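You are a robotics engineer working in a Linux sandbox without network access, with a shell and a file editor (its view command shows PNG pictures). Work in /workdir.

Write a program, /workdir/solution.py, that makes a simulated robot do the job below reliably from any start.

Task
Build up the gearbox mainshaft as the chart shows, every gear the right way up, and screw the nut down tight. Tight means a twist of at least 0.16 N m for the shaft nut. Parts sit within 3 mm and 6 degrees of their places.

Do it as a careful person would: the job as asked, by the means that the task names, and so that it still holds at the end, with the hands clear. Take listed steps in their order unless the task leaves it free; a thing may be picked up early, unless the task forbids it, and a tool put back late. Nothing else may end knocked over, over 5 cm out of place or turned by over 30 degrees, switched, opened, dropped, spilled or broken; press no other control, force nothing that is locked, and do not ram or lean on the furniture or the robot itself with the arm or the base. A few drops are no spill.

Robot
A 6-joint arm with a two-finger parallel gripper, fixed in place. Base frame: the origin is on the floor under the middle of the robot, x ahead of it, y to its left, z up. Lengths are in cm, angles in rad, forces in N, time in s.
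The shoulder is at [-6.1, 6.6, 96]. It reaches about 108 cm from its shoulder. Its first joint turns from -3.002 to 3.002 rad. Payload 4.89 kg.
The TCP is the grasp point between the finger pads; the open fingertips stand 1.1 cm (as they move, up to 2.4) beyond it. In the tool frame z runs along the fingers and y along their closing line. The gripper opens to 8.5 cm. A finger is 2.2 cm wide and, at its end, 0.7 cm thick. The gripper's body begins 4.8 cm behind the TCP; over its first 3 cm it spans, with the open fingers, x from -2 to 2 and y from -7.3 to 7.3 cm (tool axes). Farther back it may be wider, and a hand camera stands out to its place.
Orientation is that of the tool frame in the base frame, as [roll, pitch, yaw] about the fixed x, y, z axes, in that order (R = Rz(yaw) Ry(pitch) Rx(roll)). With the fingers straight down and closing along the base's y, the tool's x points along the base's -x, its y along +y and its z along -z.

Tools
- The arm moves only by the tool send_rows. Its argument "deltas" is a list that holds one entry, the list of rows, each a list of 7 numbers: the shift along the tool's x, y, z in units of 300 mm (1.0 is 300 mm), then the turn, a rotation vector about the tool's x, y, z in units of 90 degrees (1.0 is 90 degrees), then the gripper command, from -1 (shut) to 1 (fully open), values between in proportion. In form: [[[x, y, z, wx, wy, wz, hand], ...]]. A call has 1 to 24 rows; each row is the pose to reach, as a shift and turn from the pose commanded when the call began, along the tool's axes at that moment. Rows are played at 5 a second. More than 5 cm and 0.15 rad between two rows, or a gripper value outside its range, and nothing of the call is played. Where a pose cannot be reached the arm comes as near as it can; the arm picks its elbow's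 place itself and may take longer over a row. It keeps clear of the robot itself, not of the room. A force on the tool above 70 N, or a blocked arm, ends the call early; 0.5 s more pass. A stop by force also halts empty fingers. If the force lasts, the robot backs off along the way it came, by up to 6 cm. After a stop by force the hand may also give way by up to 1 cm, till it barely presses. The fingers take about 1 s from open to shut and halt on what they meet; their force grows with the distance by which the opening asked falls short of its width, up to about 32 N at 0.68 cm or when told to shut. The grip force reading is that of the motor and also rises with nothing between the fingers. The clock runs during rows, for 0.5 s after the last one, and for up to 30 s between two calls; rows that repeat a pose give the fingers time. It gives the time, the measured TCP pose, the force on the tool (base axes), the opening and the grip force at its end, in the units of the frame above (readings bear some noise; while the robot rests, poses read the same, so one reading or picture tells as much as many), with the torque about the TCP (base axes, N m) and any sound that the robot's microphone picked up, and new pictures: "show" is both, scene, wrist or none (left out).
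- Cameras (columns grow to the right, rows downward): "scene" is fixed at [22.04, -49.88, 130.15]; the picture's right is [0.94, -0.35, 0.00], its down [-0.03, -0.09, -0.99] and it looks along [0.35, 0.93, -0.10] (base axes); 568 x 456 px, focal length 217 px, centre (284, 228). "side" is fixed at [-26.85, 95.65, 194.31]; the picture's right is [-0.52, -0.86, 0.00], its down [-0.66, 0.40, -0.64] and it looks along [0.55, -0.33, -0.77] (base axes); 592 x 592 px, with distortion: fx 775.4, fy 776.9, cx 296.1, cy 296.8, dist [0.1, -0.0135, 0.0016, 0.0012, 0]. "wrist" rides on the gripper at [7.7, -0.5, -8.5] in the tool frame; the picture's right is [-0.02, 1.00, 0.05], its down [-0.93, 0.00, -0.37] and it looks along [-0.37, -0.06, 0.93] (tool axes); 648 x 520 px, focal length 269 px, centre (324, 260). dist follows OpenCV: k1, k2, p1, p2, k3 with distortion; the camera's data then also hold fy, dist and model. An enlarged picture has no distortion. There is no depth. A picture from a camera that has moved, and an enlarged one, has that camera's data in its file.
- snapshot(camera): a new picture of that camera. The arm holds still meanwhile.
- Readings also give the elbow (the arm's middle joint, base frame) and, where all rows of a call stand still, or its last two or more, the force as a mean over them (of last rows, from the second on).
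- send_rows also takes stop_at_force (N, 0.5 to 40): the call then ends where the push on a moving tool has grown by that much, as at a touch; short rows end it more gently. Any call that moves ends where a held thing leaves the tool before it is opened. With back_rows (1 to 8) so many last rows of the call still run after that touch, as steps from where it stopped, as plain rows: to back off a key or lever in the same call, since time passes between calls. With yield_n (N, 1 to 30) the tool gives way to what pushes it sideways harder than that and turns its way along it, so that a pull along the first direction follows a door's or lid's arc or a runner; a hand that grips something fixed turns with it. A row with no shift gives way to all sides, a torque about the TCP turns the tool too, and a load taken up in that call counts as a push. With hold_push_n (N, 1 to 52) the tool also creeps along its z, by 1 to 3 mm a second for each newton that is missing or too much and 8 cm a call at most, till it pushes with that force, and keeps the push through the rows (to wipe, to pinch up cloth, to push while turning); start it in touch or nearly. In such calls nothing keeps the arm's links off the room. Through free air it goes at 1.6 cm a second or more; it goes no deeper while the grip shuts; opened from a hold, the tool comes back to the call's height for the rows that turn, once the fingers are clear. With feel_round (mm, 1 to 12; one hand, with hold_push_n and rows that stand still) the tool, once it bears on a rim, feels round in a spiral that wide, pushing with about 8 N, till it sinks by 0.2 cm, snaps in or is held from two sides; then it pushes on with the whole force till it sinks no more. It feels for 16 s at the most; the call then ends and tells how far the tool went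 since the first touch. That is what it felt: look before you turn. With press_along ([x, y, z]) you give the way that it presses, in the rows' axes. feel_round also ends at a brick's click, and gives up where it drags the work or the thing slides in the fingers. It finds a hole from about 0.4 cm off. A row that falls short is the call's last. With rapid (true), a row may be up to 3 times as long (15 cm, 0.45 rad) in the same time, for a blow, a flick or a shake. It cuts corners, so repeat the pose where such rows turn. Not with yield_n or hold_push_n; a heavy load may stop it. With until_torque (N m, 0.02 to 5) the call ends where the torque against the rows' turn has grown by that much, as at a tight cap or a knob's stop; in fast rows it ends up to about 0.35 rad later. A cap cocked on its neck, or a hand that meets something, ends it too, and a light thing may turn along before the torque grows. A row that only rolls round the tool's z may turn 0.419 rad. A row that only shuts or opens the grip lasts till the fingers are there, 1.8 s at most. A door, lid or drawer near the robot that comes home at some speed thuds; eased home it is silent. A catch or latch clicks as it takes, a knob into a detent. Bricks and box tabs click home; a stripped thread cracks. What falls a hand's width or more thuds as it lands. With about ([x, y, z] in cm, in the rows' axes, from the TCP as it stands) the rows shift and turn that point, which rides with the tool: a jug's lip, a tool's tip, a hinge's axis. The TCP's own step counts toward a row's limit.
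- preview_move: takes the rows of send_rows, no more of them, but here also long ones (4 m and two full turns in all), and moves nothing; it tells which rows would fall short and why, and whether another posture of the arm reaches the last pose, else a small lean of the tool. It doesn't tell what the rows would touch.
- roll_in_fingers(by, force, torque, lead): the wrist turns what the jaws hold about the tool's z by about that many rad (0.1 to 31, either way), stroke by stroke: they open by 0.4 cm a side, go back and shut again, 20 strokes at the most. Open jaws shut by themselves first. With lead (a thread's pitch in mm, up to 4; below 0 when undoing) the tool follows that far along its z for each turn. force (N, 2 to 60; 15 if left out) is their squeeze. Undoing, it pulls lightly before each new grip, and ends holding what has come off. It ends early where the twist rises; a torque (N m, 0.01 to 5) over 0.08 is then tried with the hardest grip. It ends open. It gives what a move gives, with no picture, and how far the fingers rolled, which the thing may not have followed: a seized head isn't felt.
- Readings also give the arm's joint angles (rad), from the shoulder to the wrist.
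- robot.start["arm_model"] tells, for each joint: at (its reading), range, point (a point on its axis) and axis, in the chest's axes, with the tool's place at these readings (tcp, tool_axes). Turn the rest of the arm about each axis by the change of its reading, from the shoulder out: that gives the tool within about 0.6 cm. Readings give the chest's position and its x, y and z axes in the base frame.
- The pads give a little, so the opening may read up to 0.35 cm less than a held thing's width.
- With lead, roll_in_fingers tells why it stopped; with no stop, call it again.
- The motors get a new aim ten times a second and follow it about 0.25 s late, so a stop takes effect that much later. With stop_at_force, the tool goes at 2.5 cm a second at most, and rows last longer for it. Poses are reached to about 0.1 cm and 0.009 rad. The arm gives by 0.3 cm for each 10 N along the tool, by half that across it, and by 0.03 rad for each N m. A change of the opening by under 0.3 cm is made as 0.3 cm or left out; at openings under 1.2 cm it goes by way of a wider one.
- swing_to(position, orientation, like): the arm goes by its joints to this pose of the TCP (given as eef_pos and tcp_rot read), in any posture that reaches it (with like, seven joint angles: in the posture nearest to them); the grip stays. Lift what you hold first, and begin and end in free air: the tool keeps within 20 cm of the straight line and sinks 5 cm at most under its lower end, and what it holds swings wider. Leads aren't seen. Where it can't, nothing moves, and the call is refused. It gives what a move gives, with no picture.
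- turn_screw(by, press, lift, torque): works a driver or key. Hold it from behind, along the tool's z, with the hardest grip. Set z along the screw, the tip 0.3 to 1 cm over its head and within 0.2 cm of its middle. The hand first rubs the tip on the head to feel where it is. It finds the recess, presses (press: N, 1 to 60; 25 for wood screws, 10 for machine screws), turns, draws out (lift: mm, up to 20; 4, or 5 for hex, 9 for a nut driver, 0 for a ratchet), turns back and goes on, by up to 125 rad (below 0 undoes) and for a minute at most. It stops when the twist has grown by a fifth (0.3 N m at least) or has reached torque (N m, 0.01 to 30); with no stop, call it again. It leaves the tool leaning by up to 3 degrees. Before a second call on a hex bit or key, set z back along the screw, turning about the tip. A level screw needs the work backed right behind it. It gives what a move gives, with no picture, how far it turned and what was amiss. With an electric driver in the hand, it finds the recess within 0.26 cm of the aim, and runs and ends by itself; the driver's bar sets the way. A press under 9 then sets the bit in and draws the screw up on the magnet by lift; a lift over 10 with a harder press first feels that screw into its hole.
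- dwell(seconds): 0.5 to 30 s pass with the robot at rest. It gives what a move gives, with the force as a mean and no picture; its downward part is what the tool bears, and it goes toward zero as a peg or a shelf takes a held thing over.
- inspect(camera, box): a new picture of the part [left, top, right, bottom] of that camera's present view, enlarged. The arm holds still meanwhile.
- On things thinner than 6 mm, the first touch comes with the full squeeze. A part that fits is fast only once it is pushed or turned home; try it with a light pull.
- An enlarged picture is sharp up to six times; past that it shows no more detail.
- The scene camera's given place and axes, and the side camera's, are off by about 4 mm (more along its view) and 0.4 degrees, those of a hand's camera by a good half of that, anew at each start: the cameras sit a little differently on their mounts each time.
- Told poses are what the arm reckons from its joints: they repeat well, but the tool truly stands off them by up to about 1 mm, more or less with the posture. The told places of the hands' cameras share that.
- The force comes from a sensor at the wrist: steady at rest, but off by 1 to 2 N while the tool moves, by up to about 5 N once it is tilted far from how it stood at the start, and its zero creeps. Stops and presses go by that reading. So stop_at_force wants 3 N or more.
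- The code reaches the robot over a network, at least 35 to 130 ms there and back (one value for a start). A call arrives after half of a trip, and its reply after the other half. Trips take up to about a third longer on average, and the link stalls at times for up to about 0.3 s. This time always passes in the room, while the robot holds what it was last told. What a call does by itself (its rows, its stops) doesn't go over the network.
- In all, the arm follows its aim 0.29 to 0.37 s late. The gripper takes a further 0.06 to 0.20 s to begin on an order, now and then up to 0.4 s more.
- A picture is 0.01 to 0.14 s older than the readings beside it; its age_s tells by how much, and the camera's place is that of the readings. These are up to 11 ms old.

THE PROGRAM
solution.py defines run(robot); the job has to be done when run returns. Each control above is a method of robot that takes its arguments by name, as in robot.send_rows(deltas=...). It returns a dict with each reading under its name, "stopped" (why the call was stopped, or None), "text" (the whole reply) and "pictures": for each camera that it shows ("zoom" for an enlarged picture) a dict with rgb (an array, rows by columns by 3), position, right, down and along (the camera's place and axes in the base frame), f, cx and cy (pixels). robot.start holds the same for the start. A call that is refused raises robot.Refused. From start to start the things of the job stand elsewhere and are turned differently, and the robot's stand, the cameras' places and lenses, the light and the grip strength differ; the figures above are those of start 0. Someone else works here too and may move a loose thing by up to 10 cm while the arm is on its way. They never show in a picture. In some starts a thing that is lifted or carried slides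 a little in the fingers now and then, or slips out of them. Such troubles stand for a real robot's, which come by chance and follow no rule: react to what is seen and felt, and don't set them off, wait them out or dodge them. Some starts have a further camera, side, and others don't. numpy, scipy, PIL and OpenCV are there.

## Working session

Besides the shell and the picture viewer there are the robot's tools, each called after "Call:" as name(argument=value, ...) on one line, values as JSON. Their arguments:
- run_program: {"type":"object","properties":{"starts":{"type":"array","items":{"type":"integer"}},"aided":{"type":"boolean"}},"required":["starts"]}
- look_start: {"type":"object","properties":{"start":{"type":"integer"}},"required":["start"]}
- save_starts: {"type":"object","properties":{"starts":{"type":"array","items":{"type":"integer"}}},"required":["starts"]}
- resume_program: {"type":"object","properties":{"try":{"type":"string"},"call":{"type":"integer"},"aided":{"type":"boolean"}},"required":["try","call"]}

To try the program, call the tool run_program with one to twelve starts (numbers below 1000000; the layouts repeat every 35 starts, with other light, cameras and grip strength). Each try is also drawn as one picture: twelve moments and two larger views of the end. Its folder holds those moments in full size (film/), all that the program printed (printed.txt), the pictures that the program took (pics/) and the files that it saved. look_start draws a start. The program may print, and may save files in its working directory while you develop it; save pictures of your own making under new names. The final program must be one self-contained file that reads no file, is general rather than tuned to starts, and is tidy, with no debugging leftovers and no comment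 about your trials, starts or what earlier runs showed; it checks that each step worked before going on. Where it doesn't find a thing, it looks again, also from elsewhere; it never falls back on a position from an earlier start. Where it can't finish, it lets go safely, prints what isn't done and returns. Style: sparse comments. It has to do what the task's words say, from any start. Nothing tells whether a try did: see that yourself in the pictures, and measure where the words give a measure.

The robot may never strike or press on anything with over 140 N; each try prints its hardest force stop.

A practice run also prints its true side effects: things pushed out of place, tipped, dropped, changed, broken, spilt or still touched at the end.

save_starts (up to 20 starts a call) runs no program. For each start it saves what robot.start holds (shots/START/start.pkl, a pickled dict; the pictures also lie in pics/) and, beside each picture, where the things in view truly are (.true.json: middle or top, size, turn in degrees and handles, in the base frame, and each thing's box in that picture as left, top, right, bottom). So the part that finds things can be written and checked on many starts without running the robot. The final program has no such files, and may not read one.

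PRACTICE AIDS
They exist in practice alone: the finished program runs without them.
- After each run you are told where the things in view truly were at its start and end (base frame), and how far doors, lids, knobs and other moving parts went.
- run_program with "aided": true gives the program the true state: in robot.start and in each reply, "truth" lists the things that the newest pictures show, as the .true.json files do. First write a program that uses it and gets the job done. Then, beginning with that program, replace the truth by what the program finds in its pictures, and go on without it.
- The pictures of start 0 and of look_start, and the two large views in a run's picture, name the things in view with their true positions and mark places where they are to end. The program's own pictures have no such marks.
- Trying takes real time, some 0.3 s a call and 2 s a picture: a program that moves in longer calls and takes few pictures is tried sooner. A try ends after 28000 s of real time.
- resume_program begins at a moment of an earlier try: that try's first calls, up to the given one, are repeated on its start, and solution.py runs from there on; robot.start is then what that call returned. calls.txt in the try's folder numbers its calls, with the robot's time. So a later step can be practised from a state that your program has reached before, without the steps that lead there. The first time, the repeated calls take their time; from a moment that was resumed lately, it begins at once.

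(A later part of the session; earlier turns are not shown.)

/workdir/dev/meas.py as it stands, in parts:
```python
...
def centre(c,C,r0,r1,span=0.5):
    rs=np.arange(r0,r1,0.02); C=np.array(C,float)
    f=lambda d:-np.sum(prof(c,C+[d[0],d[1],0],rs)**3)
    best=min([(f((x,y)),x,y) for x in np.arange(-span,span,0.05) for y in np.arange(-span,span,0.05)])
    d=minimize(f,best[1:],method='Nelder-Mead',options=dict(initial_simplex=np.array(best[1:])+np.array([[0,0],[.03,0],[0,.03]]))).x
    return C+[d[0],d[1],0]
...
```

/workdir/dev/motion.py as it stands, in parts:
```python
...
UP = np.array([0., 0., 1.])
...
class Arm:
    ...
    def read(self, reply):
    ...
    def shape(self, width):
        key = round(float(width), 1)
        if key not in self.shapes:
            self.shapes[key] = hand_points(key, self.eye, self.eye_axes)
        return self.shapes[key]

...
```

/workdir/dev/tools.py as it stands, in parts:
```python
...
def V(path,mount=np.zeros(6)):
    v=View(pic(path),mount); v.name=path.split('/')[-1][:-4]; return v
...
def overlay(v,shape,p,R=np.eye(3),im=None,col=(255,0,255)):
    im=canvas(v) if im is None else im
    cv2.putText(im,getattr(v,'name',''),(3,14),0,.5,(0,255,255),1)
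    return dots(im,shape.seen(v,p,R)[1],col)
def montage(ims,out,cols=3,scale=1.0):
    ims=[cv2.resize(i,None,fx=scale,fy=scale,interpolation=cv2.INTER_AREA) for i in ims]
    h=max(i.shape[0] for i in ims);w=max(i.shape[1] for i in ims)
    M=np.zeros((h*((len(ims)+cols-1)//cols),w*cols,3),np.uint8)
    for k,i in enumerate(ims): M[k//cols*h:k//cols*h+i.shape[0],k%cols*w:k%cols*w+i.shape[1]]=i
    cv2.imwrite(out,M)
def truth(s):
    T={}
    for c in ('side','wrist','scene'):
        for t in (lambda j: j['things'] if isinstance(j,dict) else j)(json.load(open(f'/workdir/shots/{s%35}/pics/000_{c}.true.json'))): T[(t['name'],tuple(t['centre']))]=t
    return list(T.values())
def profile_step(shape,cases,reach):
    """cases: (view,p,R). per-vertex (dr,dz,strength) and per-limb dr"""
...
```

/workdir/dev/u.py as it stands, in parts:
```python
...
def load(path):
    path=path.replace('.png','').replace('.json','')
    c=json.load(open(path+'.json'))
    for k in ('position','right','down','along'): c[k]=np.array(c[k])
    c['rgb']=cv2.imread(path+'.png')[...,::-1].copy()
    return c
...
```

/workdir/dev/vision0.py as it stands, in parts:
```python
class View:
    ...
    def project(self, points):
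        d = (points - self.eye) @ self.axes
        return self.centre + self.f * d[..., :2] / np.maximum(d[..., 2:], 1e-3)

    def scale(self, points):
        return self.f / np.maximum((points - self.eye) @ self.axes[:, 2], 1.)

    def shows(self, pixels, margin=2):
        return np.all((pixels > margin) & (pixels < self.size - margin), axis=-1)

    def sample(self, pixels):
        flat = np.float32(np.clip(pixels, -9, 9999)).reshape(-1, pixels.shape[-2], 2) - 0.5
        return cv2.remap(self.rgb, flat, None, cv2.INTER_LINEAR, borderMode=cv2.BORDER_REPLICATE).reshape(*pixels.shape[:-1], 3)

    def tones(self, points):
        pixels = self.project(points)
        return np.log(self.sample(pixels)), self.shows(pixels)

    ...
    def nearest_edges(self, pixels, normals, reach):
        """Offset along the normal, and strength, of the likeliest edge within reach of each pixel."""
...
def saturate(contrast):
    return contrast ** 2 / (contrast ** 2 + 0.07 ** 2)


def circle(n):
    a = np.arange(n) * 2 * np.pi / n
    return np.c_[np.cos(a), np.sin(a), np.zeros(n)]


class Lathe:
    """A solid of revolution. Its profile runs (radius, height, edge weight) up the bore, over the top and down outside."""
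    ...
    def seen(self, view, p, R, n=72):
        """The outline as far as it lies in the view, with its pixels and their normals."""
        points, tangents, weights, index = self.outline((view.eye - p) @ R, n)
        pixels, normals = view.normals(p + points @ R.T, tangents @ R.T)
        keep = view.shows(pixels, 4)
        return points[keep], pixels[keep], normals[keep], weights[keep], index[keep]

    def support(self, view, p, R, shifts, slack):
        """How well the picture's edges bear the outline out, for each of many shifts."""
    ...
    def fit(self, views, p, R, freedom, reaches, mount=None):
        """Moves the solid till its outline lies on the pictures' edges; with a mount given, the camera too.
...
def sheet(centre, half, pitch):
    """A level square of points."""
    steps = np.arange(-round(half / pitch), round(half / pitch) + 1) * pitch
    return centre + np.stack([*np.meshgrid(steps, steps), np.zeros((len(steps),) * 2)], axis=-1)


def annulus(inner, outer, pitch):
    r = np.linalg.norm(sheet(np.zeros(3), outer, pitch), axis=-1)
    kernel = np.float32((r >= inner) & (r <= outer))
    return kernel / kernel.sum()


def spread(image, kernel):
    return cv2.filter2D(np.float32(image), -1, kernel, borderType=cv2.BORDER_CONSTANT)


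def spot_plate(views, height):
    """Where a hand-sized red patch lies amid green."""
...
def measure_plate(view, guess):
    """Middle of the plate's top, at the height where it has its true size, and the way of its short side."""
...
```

```bash
cd /workdir && cat > dev/t_parts.py <<'E'
exec(open('dev/motion.py').read()); exec(open('dev/vision0.py').read()); exec(open('dev/tools.py').read())
m=np.load('dev/mount0.npy'); T=73.66
def bore(r,h,c=.12): return [(r,c,.3),(r,h-c,.5),(r+c,h,1)]
def ring(r,R,h,*mid,c=.12): return Lathe(bore(r,h,c)+[(x,h,1) for x in mid]+[(R,h,1),(R,0,.5)])
def gear(r,boss,R,h,z1,z0=0): return Lathe(bore(r,h)+[(boss,h,1),(boss,z1,.5),(R,z1,-1),(R,z0,-1),(boss,z0,-1),(boss,0,-1)])
L=[('baulk',Lathe(bore(2.3,.8,.1)+[(2.65,.8,1),(2.65,.4,-1),(2.65,0,.5)]),(82.9,14.7,0),('049','052')),
('lock',ring(.825,1.5,.4),(78.6,21.05,1.2),('056','059')),
('nut',Lathe([(.83,0,.3),(.83,1.6,1),(1.35,1.6,1),(1.35,0,.5)],True),(67.85,15,0),('063','066')),
('fifth',gear(.825,1.6,2.5,2.2,1.3),(78.5,30.4,0),('070','073')),
('third',gear(1.225,2,3.5,2.2,1.3),(89,44,0),('077',)),
('first',Lathe(bore(1.725,3.4)+[(2.05,3.4,1),(2.25,3.1,.3),(2.25,2.5,.3),(2.6,2.5,-1),(2.6,2.2,-1),(2.3,2.2,-1),(2.3,1.7,-1),(4.5,1.7,-1),(4.5,0,-1)]),(73,39.7,0),('080','084')),
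('second',gear(1.725,2.3,3.9,3.4,2.7,1.2),(61.9,32.8,0),('087','091')),
('small',ring(1.225,2.35,1.2,1.7,1.97),(71.3,54.9,0),('095',)),
('wide',ring(1.225,1.6,1.6),(54.9,48.6,0),('099','103')),
('fourth',gear(1.225,2,3,2.2,1.3),(61,65.2,0),('106',)),
('bush',ring(1.425,1.7,3.4,c=.09),(41.1,53.7,0),('110','113')),
('hub',Lathe([(1.425,.1,.3),(1.425,1.38,.5),(1.545,1.5,1),(2.86,1.5,.5),(2.86,1.68,.3),(2.98,1.8,1),(3.2,1.8,1),(3.2,1.35,.5),(3.05,1.35,0),(3.05,.45,0),(3.2,.45,.5),(3.2,0,.5)]),(47.6,64.7,0),('117','120')),
('large',ring(1.425,2.9,1.4,1.91,2.5),(56.7,78.2,0),('124',)),
('narrow',ring(.825,1.4,1.),(37.9,70.9,0),('127','130')),
('shim',ring(1.225,1.9,.4),(46.6,84.7,1.2),('134',)),
('thrust',ring(1.425,2.4,.4),(40.2,80.7,1.2),('137','141'))]
ims=[]
for n,sh,P,fs in L:
    vs=[V(f'runs/008_start0/pics/{f}_zoom',m[:6]) for f in fs]; P=np.array(P)+T*UP; R=np.eye(3)
    S=sheet(np.zeros(3),.4,.04).reshape(-1,3)
    if n=='nut':
        R=max((Rot.from_rotvec(a*UP).as_matrix() for a in np.arange(0,1.05,.1)),key=lambda R:sum(sh.support(v,P,R,S,.03) for v in vs).max())
    p=P+S[sum(sh.support(v,P,R,S,.03) for v in vs).argmax()]
    p,R,q,x=sh.fit(vs,p,R,[1,1,.03 if len(vs)>1 else 0,0,0,.3*(n=='nut')],[.1,.07,.05,.04])
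    o=profile_step(sh,[(v,p,R) for v in vs],.08)
    print(n,(p-P).round(2),round(q,2),' '.join('(%.3f,%.2f|%.1f)'%(*(sh.profile[k,:2]+x),w) if k>=0 else 'L%.3f|%.1f'%(sh.profile[-1-k,0]+x[0],w) for k,(x,w,_) in sorted(o.items())))
    ims.append(overlay(vs[-1],sh,p,R)[30:490,60:590])
    if sh.profile[:,0].max()>2.45 and n not in('baulk','hub','large'):
        k=sh.profile[:,0].argmax(); best=[]
        for z in np.arange(-.4,.7,.05)+sh.profile[k,1]:
            t=np.mean([np.abs(np.fft.rfft(v.tones(p+z*UP+circle(256)*(sh.profile[k,0]-.15))[0].mean(1)))/128 for v in vs],0); t[:15]=0; best.append((t.max().round(2),t.argmax(),round(z,2)))
        print('    teeth',*max(best))
montage(ims,'pics/m.png',4,.9)
E
python3 dev/t_parts.py
```

```text
baulk [-0.03  0.06 -0.02] 0.64 (2.306,0.06|0.7) (2.295,0.70|0.8) (2.395,0.82|0.6) (2.650,0.77|0.6) (2.653,0.03|0.6)
lock [-0.03 -0.   -0.03] 0.59 L1.497|0.9 (0.834,0.10|0.9) (0.823,0.31|0.8) (0.926,0.42|0.7) (1.501,0.37|0.8) (1.494,0.04|0.9)
nut [-0.15 -0.08 -0.02] 0.33 (0.835,0.20|0.5) (0.815,1.58|0.5) (1.336,1.58|0.5) (1.355,0.04|0.1)
fifth [ 0.08  0.   -0.01] 0.72 L1.595|0.8 (0.826,0.10|0.8) (0.820,2.09|0.9) (0.943,2.22|0.8) (1.598,2.18|0.8) (1.598,1.22|0.7)
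    teeth 0.4 23 1.2
third [-0.15  0.07  0.  ] 0.61 L1.985|1.0 (1.240,0.09|0.8) (1.216,2.09|0.9) (1.332,2.21|0.9) (1.996,2.18|0.6) (1.986,1.21|0.6)
    teeth 0.46 32 1.2
first [-0.14  0.02 -0.02] 0.65 L2.249|0.8 L2.022|0.4 (1.728,0.09|0.7) (1.719,3.27|0.9) (1.839,3.41|0.8) (2.040,3.40|0.7) (2.243,3.08|0.5) (2.256,2.56|0.8)
    teeth 0.46 41 2.25
second [-0.07 -0.03 -0.02] 0.68 L2.298|0.8 (1.727,0.11|0.9) (1.718,3.28|0.9) (1.841,3.41|0.8) (2.301,3.38|0.5) (2.295,2.55|0.5)
    teeth 0.35 35 2.5
small [-0.13 -0.03  0.  ] 0.63 L2.345|0.6 (1.223,0.13|0.9) (1.218,1.09|0.8) (1.336,1.22|0.8) (1.695,1.18|0.8) (1.972,1.22|0.8) (2.341,1.18|0.7) (2.325,-0.04|0.4)
wide [-0.16  0.03  0.  ] 0.6 L1.594|0.6 (1.223,0.12|0.3) (1.223,1.52|0.8) (1.322,1.63|0.8) (1.596,1.59|0.7) (1.591,-0.00|0.5)
fourth [-0.14 -0.05  0.  ] 0.63 L1.989|0.8 (1.213,0.13|0.4) (1.219,2.09|0.9) (1.336,2.21|0.9) (1.995,2.17|0.7) (1.989,1.21|0.7)
    teeth 0.36 27 1.2
bush [-0.08  0.   -0.01] 0.63 L1.705|0.5 (1.421,0.06|0.7) (1.422,3.35|0.7) (1.491,3.43|0.7) (1.697,3.39|0.5) (1.701,-0.00|0.4)
hub [-0.11 -0.03 -0.01] 0.75 L3.196|0.7 L3.200|0.7 (1.463,0.01|0.3) (1.423,1.38|0.8) (1.542,1.51|0.9) (2.856,1.49|0.7) (2.852,1.67|0.8) (2.967,1.81|0.8) (3.199,1.81|0.9) (3.191,1.31|0.5) (3.208,0.53|0.7) (3.196,0.01|0.7)
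large [-0.19  0.02  0.  ] 0.6 L2.889|0.7 (1.433,0.11|1.0) (1.417,1.29|0.8) (1.531,1.41|1.0) (1.892,1.38|0.8) (2.513,1.41|0.9) (2.884,1.37|0.7) (2.865,-0.05|0.4)
narrow [-0.13 -0.07 -0.03] 0.6 L1.397|0.4 (0.826,0.11|0.8) (0.824,0.92|0.7) (0.924,1.02|0.7) (1.399,0.98|0.5) (1.393,-0.01|0.5)
shim [-0.16 -0.02  0.  ] 0.49 L1.886|0.8 (1.229,0.10|0.8) (1.216,0.32|0.8) (1.316,0.42|0.7) (1.889,0.38|0.8) (1.886,0.06|0.7)
thrust [-0.06 -0.01 -0.04] 0.53 L2.388|0.7 (1.427,0.11|0.7) (1.421,0.31|0.7) (1.521,0.42|0.9) (2.394,0.38|0.6) (2.392,0.06|0.7)
```

View /workdir/pics/m.png

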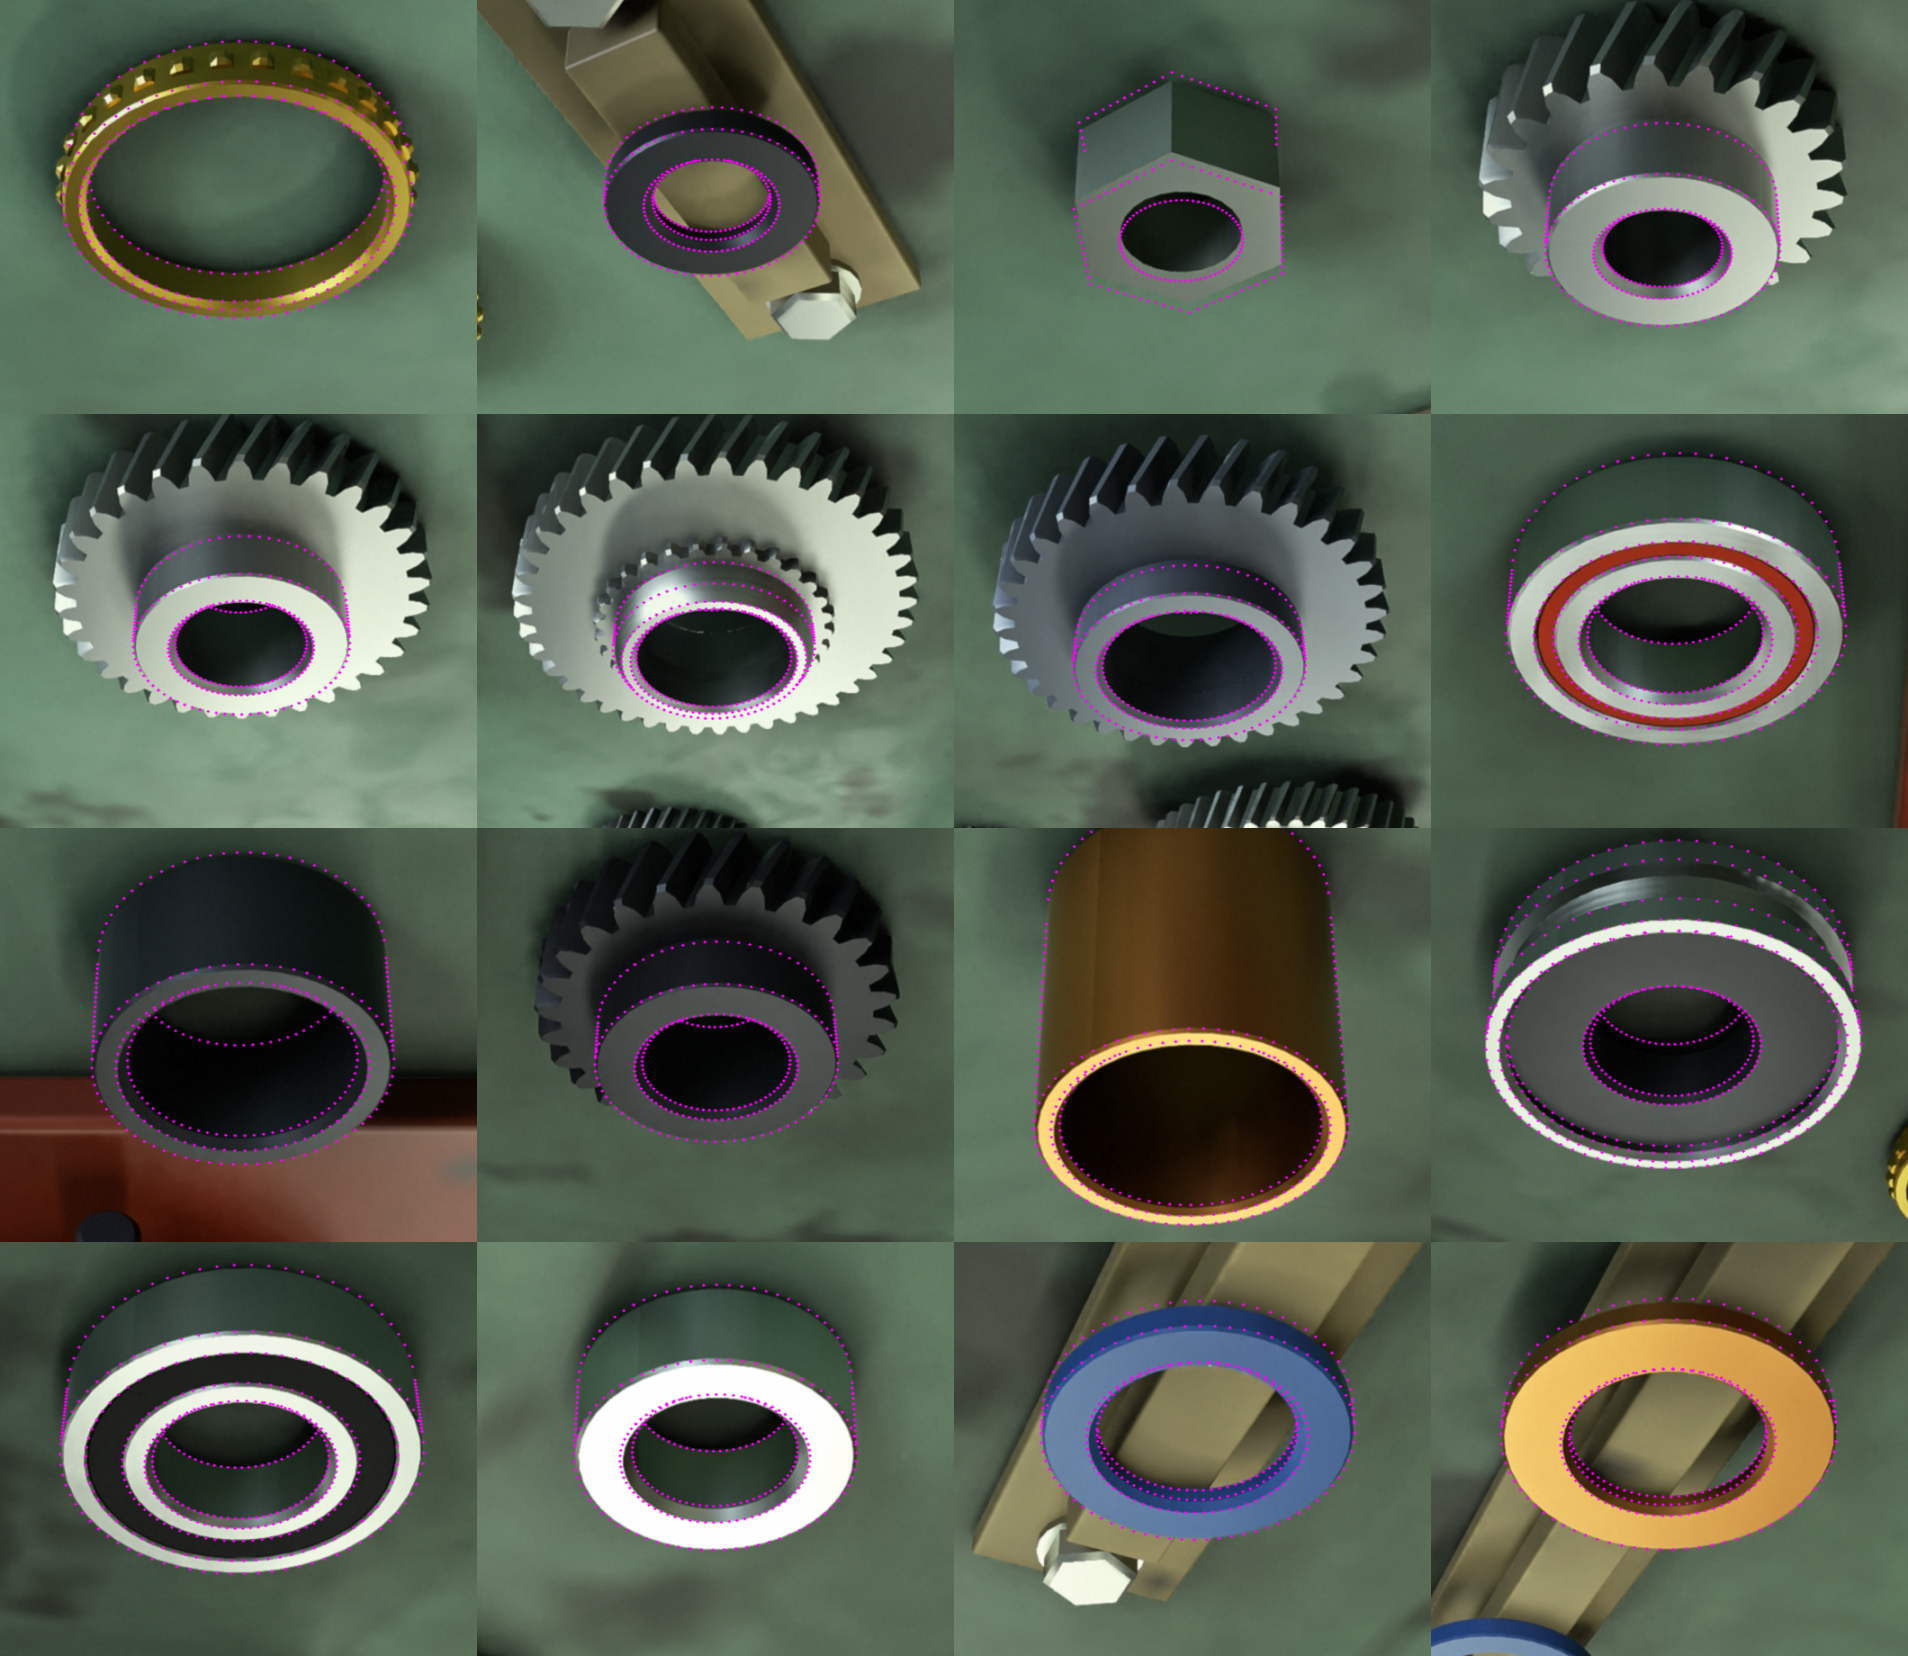

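```bash
cd /workdir && cat > dev/parts.py <<'E'


class Kind:
    """A part's shape, and its grip: width, height of the pads' low corner and of the contact over the foot."""

    def __init__(self, name, profile, grip, teeth=None, hexagon=False, inverted=False):
        self.name, self.grip, self.teeth, self.inverted = name, grip, teeth, inverted
        self.shape = Lathe(profile, hexagon)
        self.bore, self.radius, self.height = self.shape.profile[:, 0].min(), *self.shape.profile[:, :2].max(0)


def bore(radius, height, bevel=0.12):
    return [(radius + bevel, 0, 1), (radius, bevel, 0.5), (radius, height - bevel, 0.5), (radius + bevel, height, 1)]


def ring(inner, outer, height, bevel=0.1, seal=()):
    return (bore(inner, height, bevel) + [(r, height, 1) for r in seal] + [(outer, height - 0.03, 1), (outer, 0.03, 0.4)]
            + [(r, 0, 1) for r in seal[::-1]])


def plain_gear(inner, boss, outer):
    return bore(inner, 2.2) + [(boss, 2.18, 1), (boss, 1.2, 0.4), (outer, 1.2, -1), (outer, 0, -1)]


def cone_gear(outer):
    return bore(1.725, 3.4) + [(2.045, 3.4, 1), (2.25, 3.1, 0.3), (2.25, 2.55, 0.3), (2.6, 2.5, -1), (2.6, 2.2, -1),
                               (outer, 2.2, -1), (outer, 0.85, -1), (2.3, 0.85, 0.4), (2.3, 0.02, 1)]


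def mirrored(profile):
    height = max(z for _, z, _ in profile)
    points = [(r, height - z, weight) for r, z, weight in profile]
    return points[3::-1] + points[:3:-1]


HUB = [(1.545, 0.3, 1), (1.425, 0.42, 0.5), (1.425, 1.38, 0.5), (1.545, 1.5, 1), (2.855, 1.5, 0.4), (2.855, 1.68, 0.4),
       (2.97, 1.8, 1), (3.2, 1.8, 1), (3.2, 1.3, 0.3), (3.05, 1.3, -1), (3.05, 0.5, -1), (3.2, 0.5, 0.3), (3.2, 0, 0.4),
       (2.855, 0, -1), (2.855, 0.3, -1)]
KINDS = {kind.name: kind for kind in (
    Kind('large bearing', ring(1.425, 2.9, 1.4, 0.12, (1.905, 2.52)), (5.8, 0.15, 0.8)),
    Kind('thrust washer', ring(1.425, 2.4, 0.4), (4.8, -0.4, 0.2)),
    Kind('gear bush', ring(1.425, 1.7, 3.4, 0.07), (3.4, 0.9, 2.2)),
    Kind('first gear', cone_gear(4.55), (4.5, 2.5, 2.9), teeth=41),
    Kind('baulk ring', bore(2.3, 0.8, 0.1) + [(2.65, 0.77, 1), (2.65, 0.4, -1), (2.65, 0.03, 0.4)], (5.3, 0.1, 0.5)),
    Kind('synchro hub', HUB, (6.4, 0.15, 1.)),
    Kind('second gear', mirrored(cone_gear(3.95)), (7.85, 0.6, 1.9), teeth=35),
    Kind('third gear', plain_gear(1.225, 2., 3.55), (7.05, 0.15, 0.7), teeth=32),
    Kind('wide spacer', ring(1.225, 1.6, 1.6), (3.2, 0.15, 0.9)),
    Kind('fourth gear', plain_gear(1.225, 2., 3.05), (6.05, 0.15, 0.7), teeth=27),
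    Kind('blue shim', ring(1.225, 1.9, 0.4), (3.8, -0.4, 0.2)),
    Kind('small bearing', ring(1.225, 2.35, 1.2, 0.12, (1.7, 1.975)), (4.7, 0.15, 0.7)),
    Kind('narrow spacer', ring(0.825, 1.4, 1.), (2.8, 0.15, 0.6)),
    Kind('fifth gear', plain_gear(0.825, 1.6, 2.55), (5.05, 0.15, 0.7), teeth=23),
    Kind('lock washer', ring(0.825, 1.5, 0.4), (3., -0.3, 0.2)),
    Kind('shaft nut', [(0.82, 0, 0.4), (0.82, 1.3, 1), (1.35, 1.3, 1), (1.35, 0, 0.4)], (2.7, 0.3, 0.8), hexagon=True))}
UPTURNED = [Kind(kind.name, mirrored(kind.shape.profile.tolist()), kind.grip, kind.teeth, inverted=True)
            for kind in KINDS.values() if kind.teeth]

# The chart's order, with the height of each part's seat over the bench.
CHART = [('large bearing', 4.4), ('thrust washer', 5.8), ('gear bush', 6.2), ('first gear', 6.2), ('baulk ring', 8.75),
         ('synchro hub', 9.3), ('baulk ring', 10.8), ('gear bush', 10.8), ('second gear', 10.8), ('thrust washer', 14.2),
         ('third gear', 14.6), ('wide spacer', 16.8), ('fourth gear', 18.4), ('blue shim', 20.6), ('small bearing', 21.),
         ('narrow spacer', 22.2), ('fifth gear', 23.2), ('lock washer', 25.4), ('shaft nut', 25.8)]
SHAFT = Lathe([(0, 28, 0), (0.5, 28, 1), (0.8, 27.55, 0), (0.8, 25.8, 1), (0.8, 22.2, 0.3), (1.2, 21.7, 0), (1.2, 14.6, 0.3),
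               (1.4, 14.35, 0), (1.4, 4.4, 0.3), (2, 4.4, -1), (2, 2.5, -1), (3.58, 2.5, 0.3), (3.58, 1.2, -1), (0, 1.2, 0)])
SHAFT_TOP = 28.
PLATE = 12., 15., 1.2
RAIL_TOP = 1.2
LEVEL = np.eye(3)


def turned(angle):
    return Rot.from_rotvec(angle * UP).as_matrix()


class Thing:
    def __init__(self, kind, p, R=LEVEL):
        self.kind, self.p, self.R = kind, p, R
        self.match = self.evidence = 0.

    def search(self, view, shifts, slack):
        support = self.kind.shape.support(view, self.p, self.R, shifts, slack)
        self.p, self.match = self.p + shifts[support.argmax()], support.max()
        return self

    def fit(self, view, freedom, reaches):
        self.p, self.R, _, _ = self.kind.shape.fit([view], self.p, self.R, freedom, reaches)
        return self.judge(view)

    def judge(self, view):
        """Sets match, the share of the outline that the picture shows, and evidence, which also grows with its length."""
        kind = self.kind
        _, pixels, normals, weights, index = kind.shape.seen(view, self.p, self.R)
        if len(pixels) < 40:
            self.match = self.evidence = 0.
            return self
        step = max(1., 0.025 * view.scale(self.p))
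        spots = pixels + np.array([-0.6, 0, 0.6])[:, None, None] * step * normals
        across, along = (np.linalg.norm(np.log(view.sample(spots + step * way) / view.sample(spots - step * way)), axis=-1) / 1.7
                         for way in (normals, normals[:, ::-1] * [1, -1]))
        votes = saturate(np.maximum(across - 1.5 * along, 0)).max(0)
        if kind.teeth:
            rim = kind.shape.profile[kind.shape.profile[:, 0].argmax(), 1] * UP + (kind.radius - 0.2) * circle(256)
            waves = np.linalg.norm(np.fft.rfft(view.tones(self.p + rim @ self.R.T)[0], axis=0), axis=1) ** 2
            votes, weights = np.r_[votes, min(1., 2 * waves[kind.teeth] / (waves[18:48].sum() + 1e-6))], np.r_[weights, 150]
        self.match, self.evidence = votes @ weights / weights.sum(), (votes - 0.45) @ weights / 72
        return self


def find_things(view, centre, half):
    """The parts that lie flat on the bench, or on a rail, in a square round the centre."""
    pitch, level = 0.06, 1.8
    points = sheet(centre + level * UP, half, pitch)
    tones, shown = view.tones(points)
    dy, dx = np.gradient(cv2.GaussianBlur(tones, (0, 0), 0.6), axis=(0, 1))
    slope = (dx + 1j * dy) ** 2
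    power = np.abs(slope).sum(-1) + 1e-9
    field = shown * slope.sum(-1) / power * saturate(np.sqrt(power))
    response = 0
    for radius in (0.87, 1.28, 1.48, 1.78, 2.35, 2.95):
        x, y, _ = np.moveaxis(sheet(np.zeros(3), radius + 0.08, pitch), -1, 0)
        kernel = annulus(radius - 0.08, radius + 0.08, pitch) * np.exp(2j * np.arctan2(y, x))
        response = np.maximum(response, spread(field.real, kernel.real) + spread(field.imag, kernel.imag))
    peaks = (response > 0.25) & (response == cv2.dilate(response, np.ones((15, 15))))
    guesses = [(kind, base, turned(angle)) for kind in [*KINDS.values(), *UPTURNED]
               for base in ((0, RAIL_TOP) if kind.height < 0.5 else (0,))
               for angle in (np.radians([0, 15, 30, 45]) if kind.shape.hexagon else (0,))]
    shifts, found = sheet(np.zeros(3), 0.24, 0.08).reshape(-1, 3), []
    for peak in points[peaks][np.argsort(-response[peaks])[:24]]:
        ray = (peak - view.eye) / (peak - view.eye)[2]
        things = [Thing(kind, peak + (base + kind.height - level) * ray - kind.height * UP, R).search(view, shifts, 0.05)
                  for kind, base, R in guesses]
        best = max(thing.match for thing in things)
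        found += [thing.fit(view, [1, 1, 0.03, 0, 0, thing.kind.shape.hexagon], (0.12, 0.08))
                  for thing in things if thing.match > max(0.8 * best, 0.3)]
    return sorted(found, key=lambda thing: -thing.evidence)
E
cat > dev/t_find.py <<'E'
for f in ('motion','vision0','parts','tools'): exec(open(f'dev/{f}.py').read())
for s in map(int,sys.argv[1:]):
    F=sorted(glob.glob(f'runs/008_start{s}/pics/*.png'))
    S0=spot_plate([V(F[0]),V(F[2])],75)[0]
    m,way,sides=measure_plate(V(F[3]),S0)
    vs=[V(f) for f in F[13:29]]
    p,R,q,x=SHAFT.fit(vs,m-1.2*UP,LEVEL,[1,1,1,0,0,0],[.6,.5,.4,.3,.2])
    S,R,q,x=SHAFT.fit(vs,p,LEVEL,[1,1,1,0,0,0]+[.25]*3+[.005]*3,[.3,.2,.15,.1,.07,.05,.04],np.zeros(6)); mount=x[6:]
    np.save(f'dev/mount{s}.npy',np.r_[mount,S])
    TR=truth(s); print('start',s,S,round(q,2),min(t['foot_top_z'][0] for t in TR))
    for k in (4,5,8,9,11,12):
        v=V(F[k],mount); d=v.axes@np.r_[(v.size/2-v.centre)/v.f,1]; c=v.eye+d*(S[2]-v.eye[2])/d[2]
        t0=time.time(); L=find_things(v,c,20); done=[]; out=[]
        for t in L:
            if any(np.hypot(*(t.p-o.p)[:2])<o.kind.radius+t.kind.radius-.5 for o in done) or t.match<.35 or np.hypot(*(t.p-S)[:2])<7: continue
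            done.append(t)
            if not v.shows(v.project(t.p+t.kind.height*UP+t.kind.radius*circle(8))).all(): continue
            riv=next((o for o in L if (o.kind is not t.kind or abs(o.p[2]-t.p[2])>.6) and np.hypot(*(t.p-o.p)[:2])<3),None)
            tr=min(TR,key=lambda x:np.hypot(*(x['centre']-t.p)[:2])); e=np.hypot(*(tr['centre']-t.p)[:2])
            ok='' if tr['name']==t.kind.name and e<.35 and not t.kind.inverted else '?' if t.kind.name in('fifth gear','lock washer','shaft nut') and e>2 else 'WRONG(%s %.1f)'%(tr['name'],e)
            out.append('%s%s%s %.2f/%.2f'%(ok,t.kind.name[:9],'^'*t.kind.inverted,t.match,t.evidence)+(' [%s%s %.2f]'%(riv.kind.name[:6],'^'*riv.kind.inverted,riv.evidence) if riv and riv.evidence>t.evidence-.4 else ''))
        print('  %.0fs'%(time.time()-t0),'; '.join(out))
E
(python3 dev/t_find.py 0 3 9 > /tmp/a.txt 2>&1 & python3 dev/t_find.py 15 16 20 > /tmp/b.txt 2>&1; wait); cat /tmp/a.txt /tmp/b.txt
```

```text
start 0 [62.22 51.52 73.63] 0.6 73.8
  2s gear bush 0.91/1.62; wide spac 0.77/1.10; ?lock wash 0.60/0.45 [lock w 0.24]; ?lock wash 0.58/0.38 [shaft  0.07]; ?lock wash 0.57/0.35 [lock w 0.24]
  2s fourth ge 0.89/2.32; small bea 0.75/1.58 [blue s 1.32]; ?shaft nut 0.47/0.05 [fifth ^ -0.34]; ?shaft nut 0.46/0.01; ?lock wash 0.43/-0.08 [shaft  -0.09]; WRONG(small bearing 15.2)thrust wa 0.42/-0.10 [thrust -0.16]; ?lock wash 0.37/-0.25 [shaft  -0.25]
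  2s ?fifth gea 0.88/2.27; ?lock wash 0.90/1.36 [shaft  1.16]; baulk rin 0.88/1.27; ?lock wash 0.86/1.24 [lock w 1.20]; ?shaft nut 0.50/0.11 [lock w 0.03]; ?shaft nut 0.39/-0.15 [lock w -0.16]
  2s baulk rin 0.89/1.28; ?lock wash 0.86/1.26 [lock w 1.18]; ?lock wash 0.82/1.12; WRONG(third gear 0.1)third gea^ 0.50/0.19 [fourth^ 0.15]; ?shaft nut 0.37/-0.19 [lock w -0.24]
  2s synchro h 0.88/2.20; narrow sp 0.97/1.67 [lock w 1.62]; thrust wa 0.97/1.58 [thrust 1.58]; thrust wa 0.97/1.58 [thrust 1.51]; baulk rin 0.93/1.42; WRONG(blue shim 0.5)blue shim 0.92/1.42 [blue s 1.41]; ?shaft nut 0.49/0.10 [lock w 0.07]; ?lock wash 0.47/0.05 [lock w 0.00]
  2s large bea 0.94/2.64; thrust wa 0.97/1.57 [thrust 1.48]; blue shim 0.91/1.41 [blue s 1.40]; baulk rin 0.93/1.40; ?lock wash 0.43/-0.07 [shaft  -0.09]; ?shaft nut 0.41/-0.10 [lock w -0.26]; WRONG(large bearing 15.7)narrow sp 0.42/-0.10 [shaft  -0.15]; ?shaft nut 0.39/-0.15 [narrow -0.19]; ?shaft nut 0.38/-0.16 [fifth ^ 0.34]
start 3 [37.92 63.13 73.75] 0.63 73.7
  2s ?fifth gea 0.92/2.50; second ge 0.90/2.37; ?lock wash 0.62/0.51 [lock w 0.33]; ?lock wash 0.60/0.47 [lock w 0.27]; ?lock wash 0.50/0.16 [lock w 0.11]
  2s baulk rin 0.97/1.53; ?lock wash 0.90/1.37 [shaft  1.18]; fourth ge 0.70/1.31 [third  1.18]; WRONG(baulk ring 13.7)thrust wa 0.59/0.44 [thrust 0.28]; ?lock wash 0.53/0.24 [shaft  0.09]; ?shaft nut 0.47/0.05; ?shaft nut 0.43/-0.04; ?lock wash 0.40/-0.14; ?fifth gea^ 0.37/-0.28
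  1s gear bush 0.94/1.74; baulk rin 0.95/1.47; ?lock wash 0.83/1.16 [lock w 1.07]; ?lock wash 0.56/0.33 [shaft  0.21]; ?lock wash 0.44/-0.04 [shaft  -0.12]; ?lock wash 0.42/-0.09 [lock w -0.16]
  1s gear bush 0.94/1.73; wide spac 0.93/1.61
  2s large bea 0.98/2.56; third gea 0.90/2.37; thrust wa 0.98/1.62 [thrust 1.52]; ?lock wash 0.55/0.32 [lock w 0.21]
  2s third gea 0.92/2.46; gear bush 0.97/1.80; thrust wa 0.96/1.57 [thrust 1.53]; blue shim 0.92/1.43 [blue s 1.39]; baulk rin 0.93/1.40; ?shaft nut 0.43/-0.04 [lock w -0.21]
start 9 [72.36 -2.63 73.88] 0.68 74.0
  2s large bea 0.93/2.58; second ge 0.93/2.51; ?fifth gea 0.91/2.44; baulk rin 0.93/1.43; ?shaft nut 0.58/0.32 [lock w 0.30]; ?lock wash 0.54/0.28 [shaft  0.13]; ?lock wash 0.51/0.19 [shaft  0.17]; WRONG(first gear 3.8)wide spac 0.35/-0.34 [lock w -0.32]
  2s first gea 0.91/2.44; baulk rin 0.93/1.41; WRONG(fourth gear 0.4)blue shim 0.81/1.10; synchro h 0.54/0.47; ?lock wash 0.55/0.29 [shaft  0.13]; ?shaft nut 0.52/0.17 [lock w 0.16]; ?shaft nut 0.39/-0.15 [fourth 0.52]; ?shaft nut 0.36/-0.22 [fourth 0.52]; ?shaft nut 0.35/-0.23 [wide s -0.31]
  1s large bea 0.95/2.70
  1s WRONG(large bearing 16.2)gear bush 0.35/-0.33 [wide s -0.49]; ?fifth gea 0.35/-0.49 [shaft  -0.34]
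  2s WRONG(baulk ring 27.6)blue shim 0.60/0.47 [blue s 0.43]; WRONG(synchro hub 23.4)wide spac 0.48/0.10 [gear b -0.02]; ?lock wash 0.44/-0.02 [shaft  -0.03]; WRONG(synchro hub 21.0)thrust wa 0.39/-0.19 [fifth ^ -0.17]; WRONG(baulk ring 31.8)wide spac 0.39/-0.20 [lock w -0.13]; ?shaft nut 0.37/-0.21 [blue s -0.37]; ?lock wash 0.37/-0.25 [lock w -0.25]
  2s WRONG(synchro hub 23.4)wide spac 0.44/-0.02 [gear b -0.12]; ?shaft nut 0.42/-0.08 [lock w -0.13]; ?shaft nut 0.36/-0.21 [wide s -0.02]; ?lock wash 0.36/-0.27 [shaft  -0.27]; WRONG(baulk ring 31.8)wide spac 0.35/-0.33 [shaft  -0.20]
start 15 [21.73 70.74 74.27] 0.66 74.3
  2s large bea 0.96/2.74; third gea 0.86/2.19; wide spac 0.91/1.57; baulk rin 0.77/0.95; ?fifth gea^ 0.64/0.72; ?lock wash 0.65/0.62 [lock w 0.54]; ?lock wash 0.58/0.41 [lock w 0.27]; ?lock wash 0.54/0.29 [narrow 0.15]
  2s first gea 0.84/2.11; gear bush 0.89/1.55; ?fifth gea^ 0.65/0.75; WRONG(gear bush 17.4)thrust wa 0.61/0.49; ?lock wash 0.53/0.24 [lock w 0.11]; ?lock wash 0.48/0.10 [shaft  0.06]; ?shaft nut 0.36/-0.22 [gear b -0.02]
  2s second ge 0.91/2.39; small bea 0.82/1.96; ?lock wash 0.83/1.17 [lock w 1.10]; ?shaft nut 0.90/1.08; ?shaft nut 0.54/0.23 [lock w 1.17]
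  2s ?lock wash 0.86/1.24 [lock w 1.11]
  2s synchro h 0.95/2.55; gear bush 0.94/1.74; narrow sp 0.96/1.65 [lock w 1.56]; thrust wa 0.97/1.57 [thrust 1.51]; thrust wa 0.96/1.56 [thrust 1.50]; blue shim 0.93/1.46 [blue s 1.40]; fourth ge 0.69/1.27; wide spac 0.82/1.27; ?shaft nut 0.46/0.03 [lock w 0.02]
  2s narrow sp 0.96/1.63 [lock w 1.45]; thrust wa 0.96/1.54 [thrust 1.49]; ?fifth gea^ 0.55/0.36 [lock w -0.01]; ?shaft nut 0.46/0.01 [lock w -0.01]; ?lock wash 0.43/-0.06 [shaft  -0.06]; ?shaft nut 0.35/-0.24 [thrust -0.51]
start 16 [ 59.45 -44.85  74.86] 0.65 74.9
  2s WRONG(fourth gear 0.1)fourth ge^ 0.96/1.98; gear bush 0.88/1.53; wide spac 0.85/1.39; ?lock wash 0.59/0.43 [shaft  0.18]; ?lock wash 0.55/0.31 [shaft  0.27]; ?shaft nut 0.46/0.02
  2s large bea 0.90/2.42; baulk rin 0.94/1.45; ?shaft nut 0.90/1.05 [lock w 1.00]; ?lock wash 0.50/0.15 [shaft  0.14]; WRONG(large bearing 13.3)thrust wa 0.46/0.02 [thrust -0.12]; ?shaft nut 0.46/0.02; ?shaft nut 0.43/-0.05; ?lock wash 0.38/-0.21 [lock w -0.22]; ?fifth gea^ 0.37/-0.30
  2s small bea 0.95/2.66; synchro h 0.88/2.19; narrow sp 0.92/1.53 [lock w 1.19]; blue shim 0.90/1.38 [blue s 1.27]; ?shaft nut 0.36/-0.22 [lock w -0.27]
  2s ?lock wash 0.78/0.99 [shaft  0.89]; WRONG(third gear 0.1)fourth ge^ 0.57/0.44 [third ^ 0.15]; ?lock wash 0.46/0.02 [lock w 0.03]
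  1s gear bush 0.94/1.71; ?fifth gea^ 0.86/1.58; thrust wa 0.96/1.55 [thrust 1.51]; ?lock wash 0.90/1.38 [lock w 1.36]; ?lock wash 0.51/0.18 [lock w 0.15]
  2s thrust wa 0.94/1.51 [thrust 1.44]; ?shaft nut 0.48/0.07 [lock w 0.01]; ?shaft nut 0.44/-0.02 [narrow -0.01]; ?shaft nut 0.35/-0.23 [fifth ^ -0.40]
start 20 [33.2  52.04 73.68] 0.64 73.8
  2s large bea 0.93/2.55; first gea 0.92/2.52; fourth ge 0.91/2.43; ?lock wash 0.60/0.46 [narrow 0.28]; ?lock wash 0.56/0.34 [narrow 0.17]; ?lock wash 0.52/0.21 [lock w 0.15]
  2s small bea 0.94/2.58; ?fifth gea 0.67/1.12; ?lock wash 0.51/0.19 [shaft  0.12]; ?shaft nut 0.44/-0.02; WRONG(gear bush 16.7)gear bush 0.43/-0.08 [blue s -0.17]; ?lock wash 0.40/-0.16 [lock w -0.17]
  2s synchro h 0.93/2.45; WRONG(third gear 0.1)third gea^ 0.94/1.90; ?lock wash 0.84/1.20 [lock w 1.16]; ?lock wash 0.81/1.09 [shaft  1.02]; ?shaft nut 0.52/0.17 [lock w 0.09]; ?shaft nut 0.35/-0.23 [lock w -0.27]
  1s synchro h 0.91/2.38; baulk rin 0.91/1.36; ?lock wash 0.87/1.27 [lock w 1.23]; ?shaft nut 0.88/1.01; WRONG(wide spacer 0.7)lock wash 0.47/0.08
  2s thrust wa 0.98/1.61 [thrust 1.49]; thrust wa 0.98/1.60 [thrust 1.55]; narrow sp 0.94/1.58 [lock w 1.56]; blue shim 0.95/1.52 [blue s 1.51]; baulk rin 0.92/1.42; ?lock wash 0.54/0.27 [narrow 0.27]
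  2s gear bush 0.92/1.63; thrust wa 0.96/1.55 [thrust 1.48]; WRONG(narrow spacer 0.1)lock wash 0.96/1.55 [narrow 1.51]; blue shim 0.95/1.52 [blue s 1.48]; ?shaft nut 0.40/-0.11 [lock w -0.15]; ?shaft nut 0.38/-0.17 [narrow -0.25]; ?shaft nut 0.37/-0.18 [lock w -0.23]; ?shaft nut 0.37/-0.19 [lock w -0.19]; ?shaft nut 0.37/-0.19 [lock w -0.19]; ?shaft nut 0.36/-0.20
```

```bash
cd /workdir && python3 - <<'E'
s=open('dev/parts.py').read()
a=s.index("        step = max(1., 0.025"); b=s.index("        if kind.teeth:\n            rim")
s=s[:a]+'''        tolerance = np.hypot(0.6, 0.03 * view.scale(self.p))
        offset, _ = view.nearest_edges(pixels, normals, np.full(len(pixels), 2 * tolerance))
        spots = pixels + offset[:, None] * normals
        across, along = (np.linalg.norm(np.log(view.sample(spots + 1.3 * way) / view.sample(spots - 1.3 * way)), axis=-1) / 1.7
                         for way in (normals, normals[:, ::-1] * [1, -1]))
        votes = saturate(np.maximum(across - along, 0)) / (1 + (offset / tolerance) ** 4)
'''+s[b:]
s=s.replace("(votes - 0.45)","(votes - 0.35)").replace("(0.12, 0.08))","(0.12, 0.08, 0.05))")
open('dev/parts.py','w').write(s)
s=open('dev/t_find.py').read()
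s=s.replace("t.match<.35","t.match<.42").replace("t.evidence-.4","t.evidence-.5")
open('dev/t_find.py','w').write(s)
E
(python3 dev/t_find.py 0 3 9 > /tmp/a.txt 2>&1 & python3 dev/t_find.py 15 16 20 > /tmp/b.txt 2>&1; wait); cat /tmp/a.txt /tmp/b.txt
```

```text
start 0 [62.22 51.52 73.63] 0.6 73.8
  2s gear bush 0.66/1.09; wide spac 0.57/0.77; ?shaft nut 0.45/0.25 [lock w -0.14]
  2s fourth ge 0.75/2.12; small bea 0.60/1.32
  2s ?fifth gea 0.70/1.84; ?shaft nut 0.87/1.26; ?lock wash 0.65/0.92 [lock w 0.86]; baulk rin 0.62/0.80
  2s baulk rin 0.70/1.03; ?lock wash 0.65/0.91 [lock w 0.89]
  2s synchro h 0.66/1.58; narrow sp 0.65/0.98; thrust wa 0.66/0.94; thrust wa 0.65/0.91; blue shim 0.64/0.88 [blue s 0.61]; baulk rin 0.61/0.76
  2s large bea 0.77/2.23; blue shim 0.67/0.99 [blue s 0.56]; thrust wa 0.64/0.88; baulk rin 0.63/0.82
start 3 [37.92 63.13 73.75] 0.63 73.7
  2s second ge 0.78/2.23; ?fifth gea 0.72/1.96 [fifth ^ 1.74]; ?shaft nut 0.50/0.35; ?shaft nut 0.43/0.19 [lock w -0.15]
  2s fourth ge 0.62/1.43 [third  1.30]; ?shaft nut 0.92/1.36; baulk rin 0.73/1.12
  1s gear bush 0.74/1.40; ?lock wash 0.66/0.94 [lock w 0.59]; baulk rin 0.58/0.69; ?shaft nut 0.43/0.20 [lock w 0.02]
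  1s wide spac 0.77/1.43; gear bush 0.72/1.30
  2s large bea 0.79/2.15; third gea 0.72/1.98; thrust wa 0.69/1.04; ?shaft nut 0.42/0.17 [lock w -0.12]
  2s third gea 0.78/2.28; gear bush 0.81/1.58; baulk rin 0.76/1.19; thrust wa 0.69/1.04; WRONG(blue shim 1.0)blue shim 0.58/0.69 [blue s 0.67]
start 9 [72.36 -2.63 73.88] 0.68 74.0
  2s ?fifth gea 0.80/2.36; second ge 0.77/2.18; large bea 0.71/1.92; baulk rin 0.71/1.07; ?shaft nut 0.43/0.19 [narrow -0.20]
  2s first gea 0.84/2.62; baulk rin 0.75/1.17; fourth ge 0.49/0.73 [third  0.58]; synchro h 0.46/0.58
  1s large bea 0.76/2.20
  1s 
  2s 
  2s 
start 15 [21.73 70.74 74.27] 0.66 74.3
  2s large bea 0.80/2.38; third gea 0.65/1.62; wide spac 0.66/1.07; baulk rin 0.59/0.71; ?fifth gea^ 0.49/0.51; ?shaft nut 0.51/0.38 [lock w -0.09]; ?shaft nut 0.43/0.20 [lock w -0.07]; ?shaft nut 0.42/0.17 [lock w -0.12]
  2s first gea 0.75/2.14; gear bush 0.69/1.20; ?fifth gea^ 0.51/0.60; ?shaft nut 0.43/0.18 [lock w -0.14]
  2s second ge 0.73/1.97 [second^ 1.52]; small bea 0.63/1.48; ?shaft nut 0.87/1.27; ?lock wash 0.65/0.93 [lock w 0.64]
  2s ?lock wash 0.66/0.96 [lock w 0.62]
  2s synchro h 0.69/1.74; fourth ge 0.63/1.46; gear bush 0.66/1.09; narrow sp 0.67/1.02; blue shim 0.66/0.94 [blue s 0.58]; thrust wa 0.65/0.92; thrust wa 0.65/0.91 [thrust 0.58]; wide spac 0.60/0.86
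  2s narrow sp 0.69/1.10; thrust wa 0.66/0.95; ?fifth gea^ 0.53/0.62
start 16 [ 59.45 -44.85  74.86] 0.65 74.9
  2s WRONG(fourth gear 0.1)fourth ge^ 0.90/2.13; wide spac 0.63/0.97; gear bush 0.61/0.94; ?shaft nut 0.48/0.32 [fifth ^ 0.02]
  2s large bea 0.74/2.11; ?shaft nut 0.90/1.29; baulk rin 0.71/1.07
  2s small bea 0.72/1.94; synchro h 0.72/1.88; blue shim 0.64/0.88 [blue s 0.38]; narrow sp 0.60/0.81 [shaft  0.38]
  2s ?shaft nut 0.76/0.95; WRONG(third gear 0.1)fourth ge^ 0.49/0.52 [third ^ 0.22]
  1s gear bush 0.74/1.37; ?fifth gea^ 0.70/1.34; ?lock wash 0.68/1.02 [lock w 0.87]; thrust wa 0.65/0.91; ?shaft nut 0.42/0.18 [lock w -0.12]
  2s thrust wa 0.67/0.97
start 20 [33.2  52.04 73.68] 0.64 73.8
  2s first gea 0.79/2.34; large bea 0.78/2.30; fourth ge 0.72/1.96; ?shaft nut 0.44/0.22 [lock w -0.20]; ?shaft nut 0.43/0.20 [lock w -0.12]
  2s small bea 0.74/2.06; ?fifth gea 0.61/1.33
  2s WRONG(third gear 0.1)third gea^ 0.79/1.72; synchro h 0.66/1.60; ?shaft nut 0.88/1.25; ?lock wash 0.62/0.81 [lock w 0.69]
  2s synchro h 0.73/1.97; ?shaft nut 0.88/1.27; ?lock wash 0.68/1.01 [lock w 0.79]; baulk rin 0.68/0.97
  2s narrow sp 0.71/1.15; thrust wa 0.69/1.04; thrust wa 0.68/1.01; blue shim 0.65/0.91 [blue s 0.87]; baulk rin 0.56/0.63; ?shaft nut 0.44/0.21 [lock w -0.01]
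  2s gear bush 0.72/1.27; narrow sp 0.67/1.03; thrust wa 0.69/1.02; blue shim 0.63/0.86 [blue s 0.65]
```

```bash
cd /workdir && f(){ ls runs/008_start$1/pics/*.png | sed -n "$(($2+1))p"; }; python3 dev/u.py pics/m.png 4 0.7 $(f 9 5) $(f 15 4) $(f 15 12) $(f 16 4) $(f 16 9) $(f 16 11) $(f 20 8) $(f 3 5)
```

```text
(no output)
```

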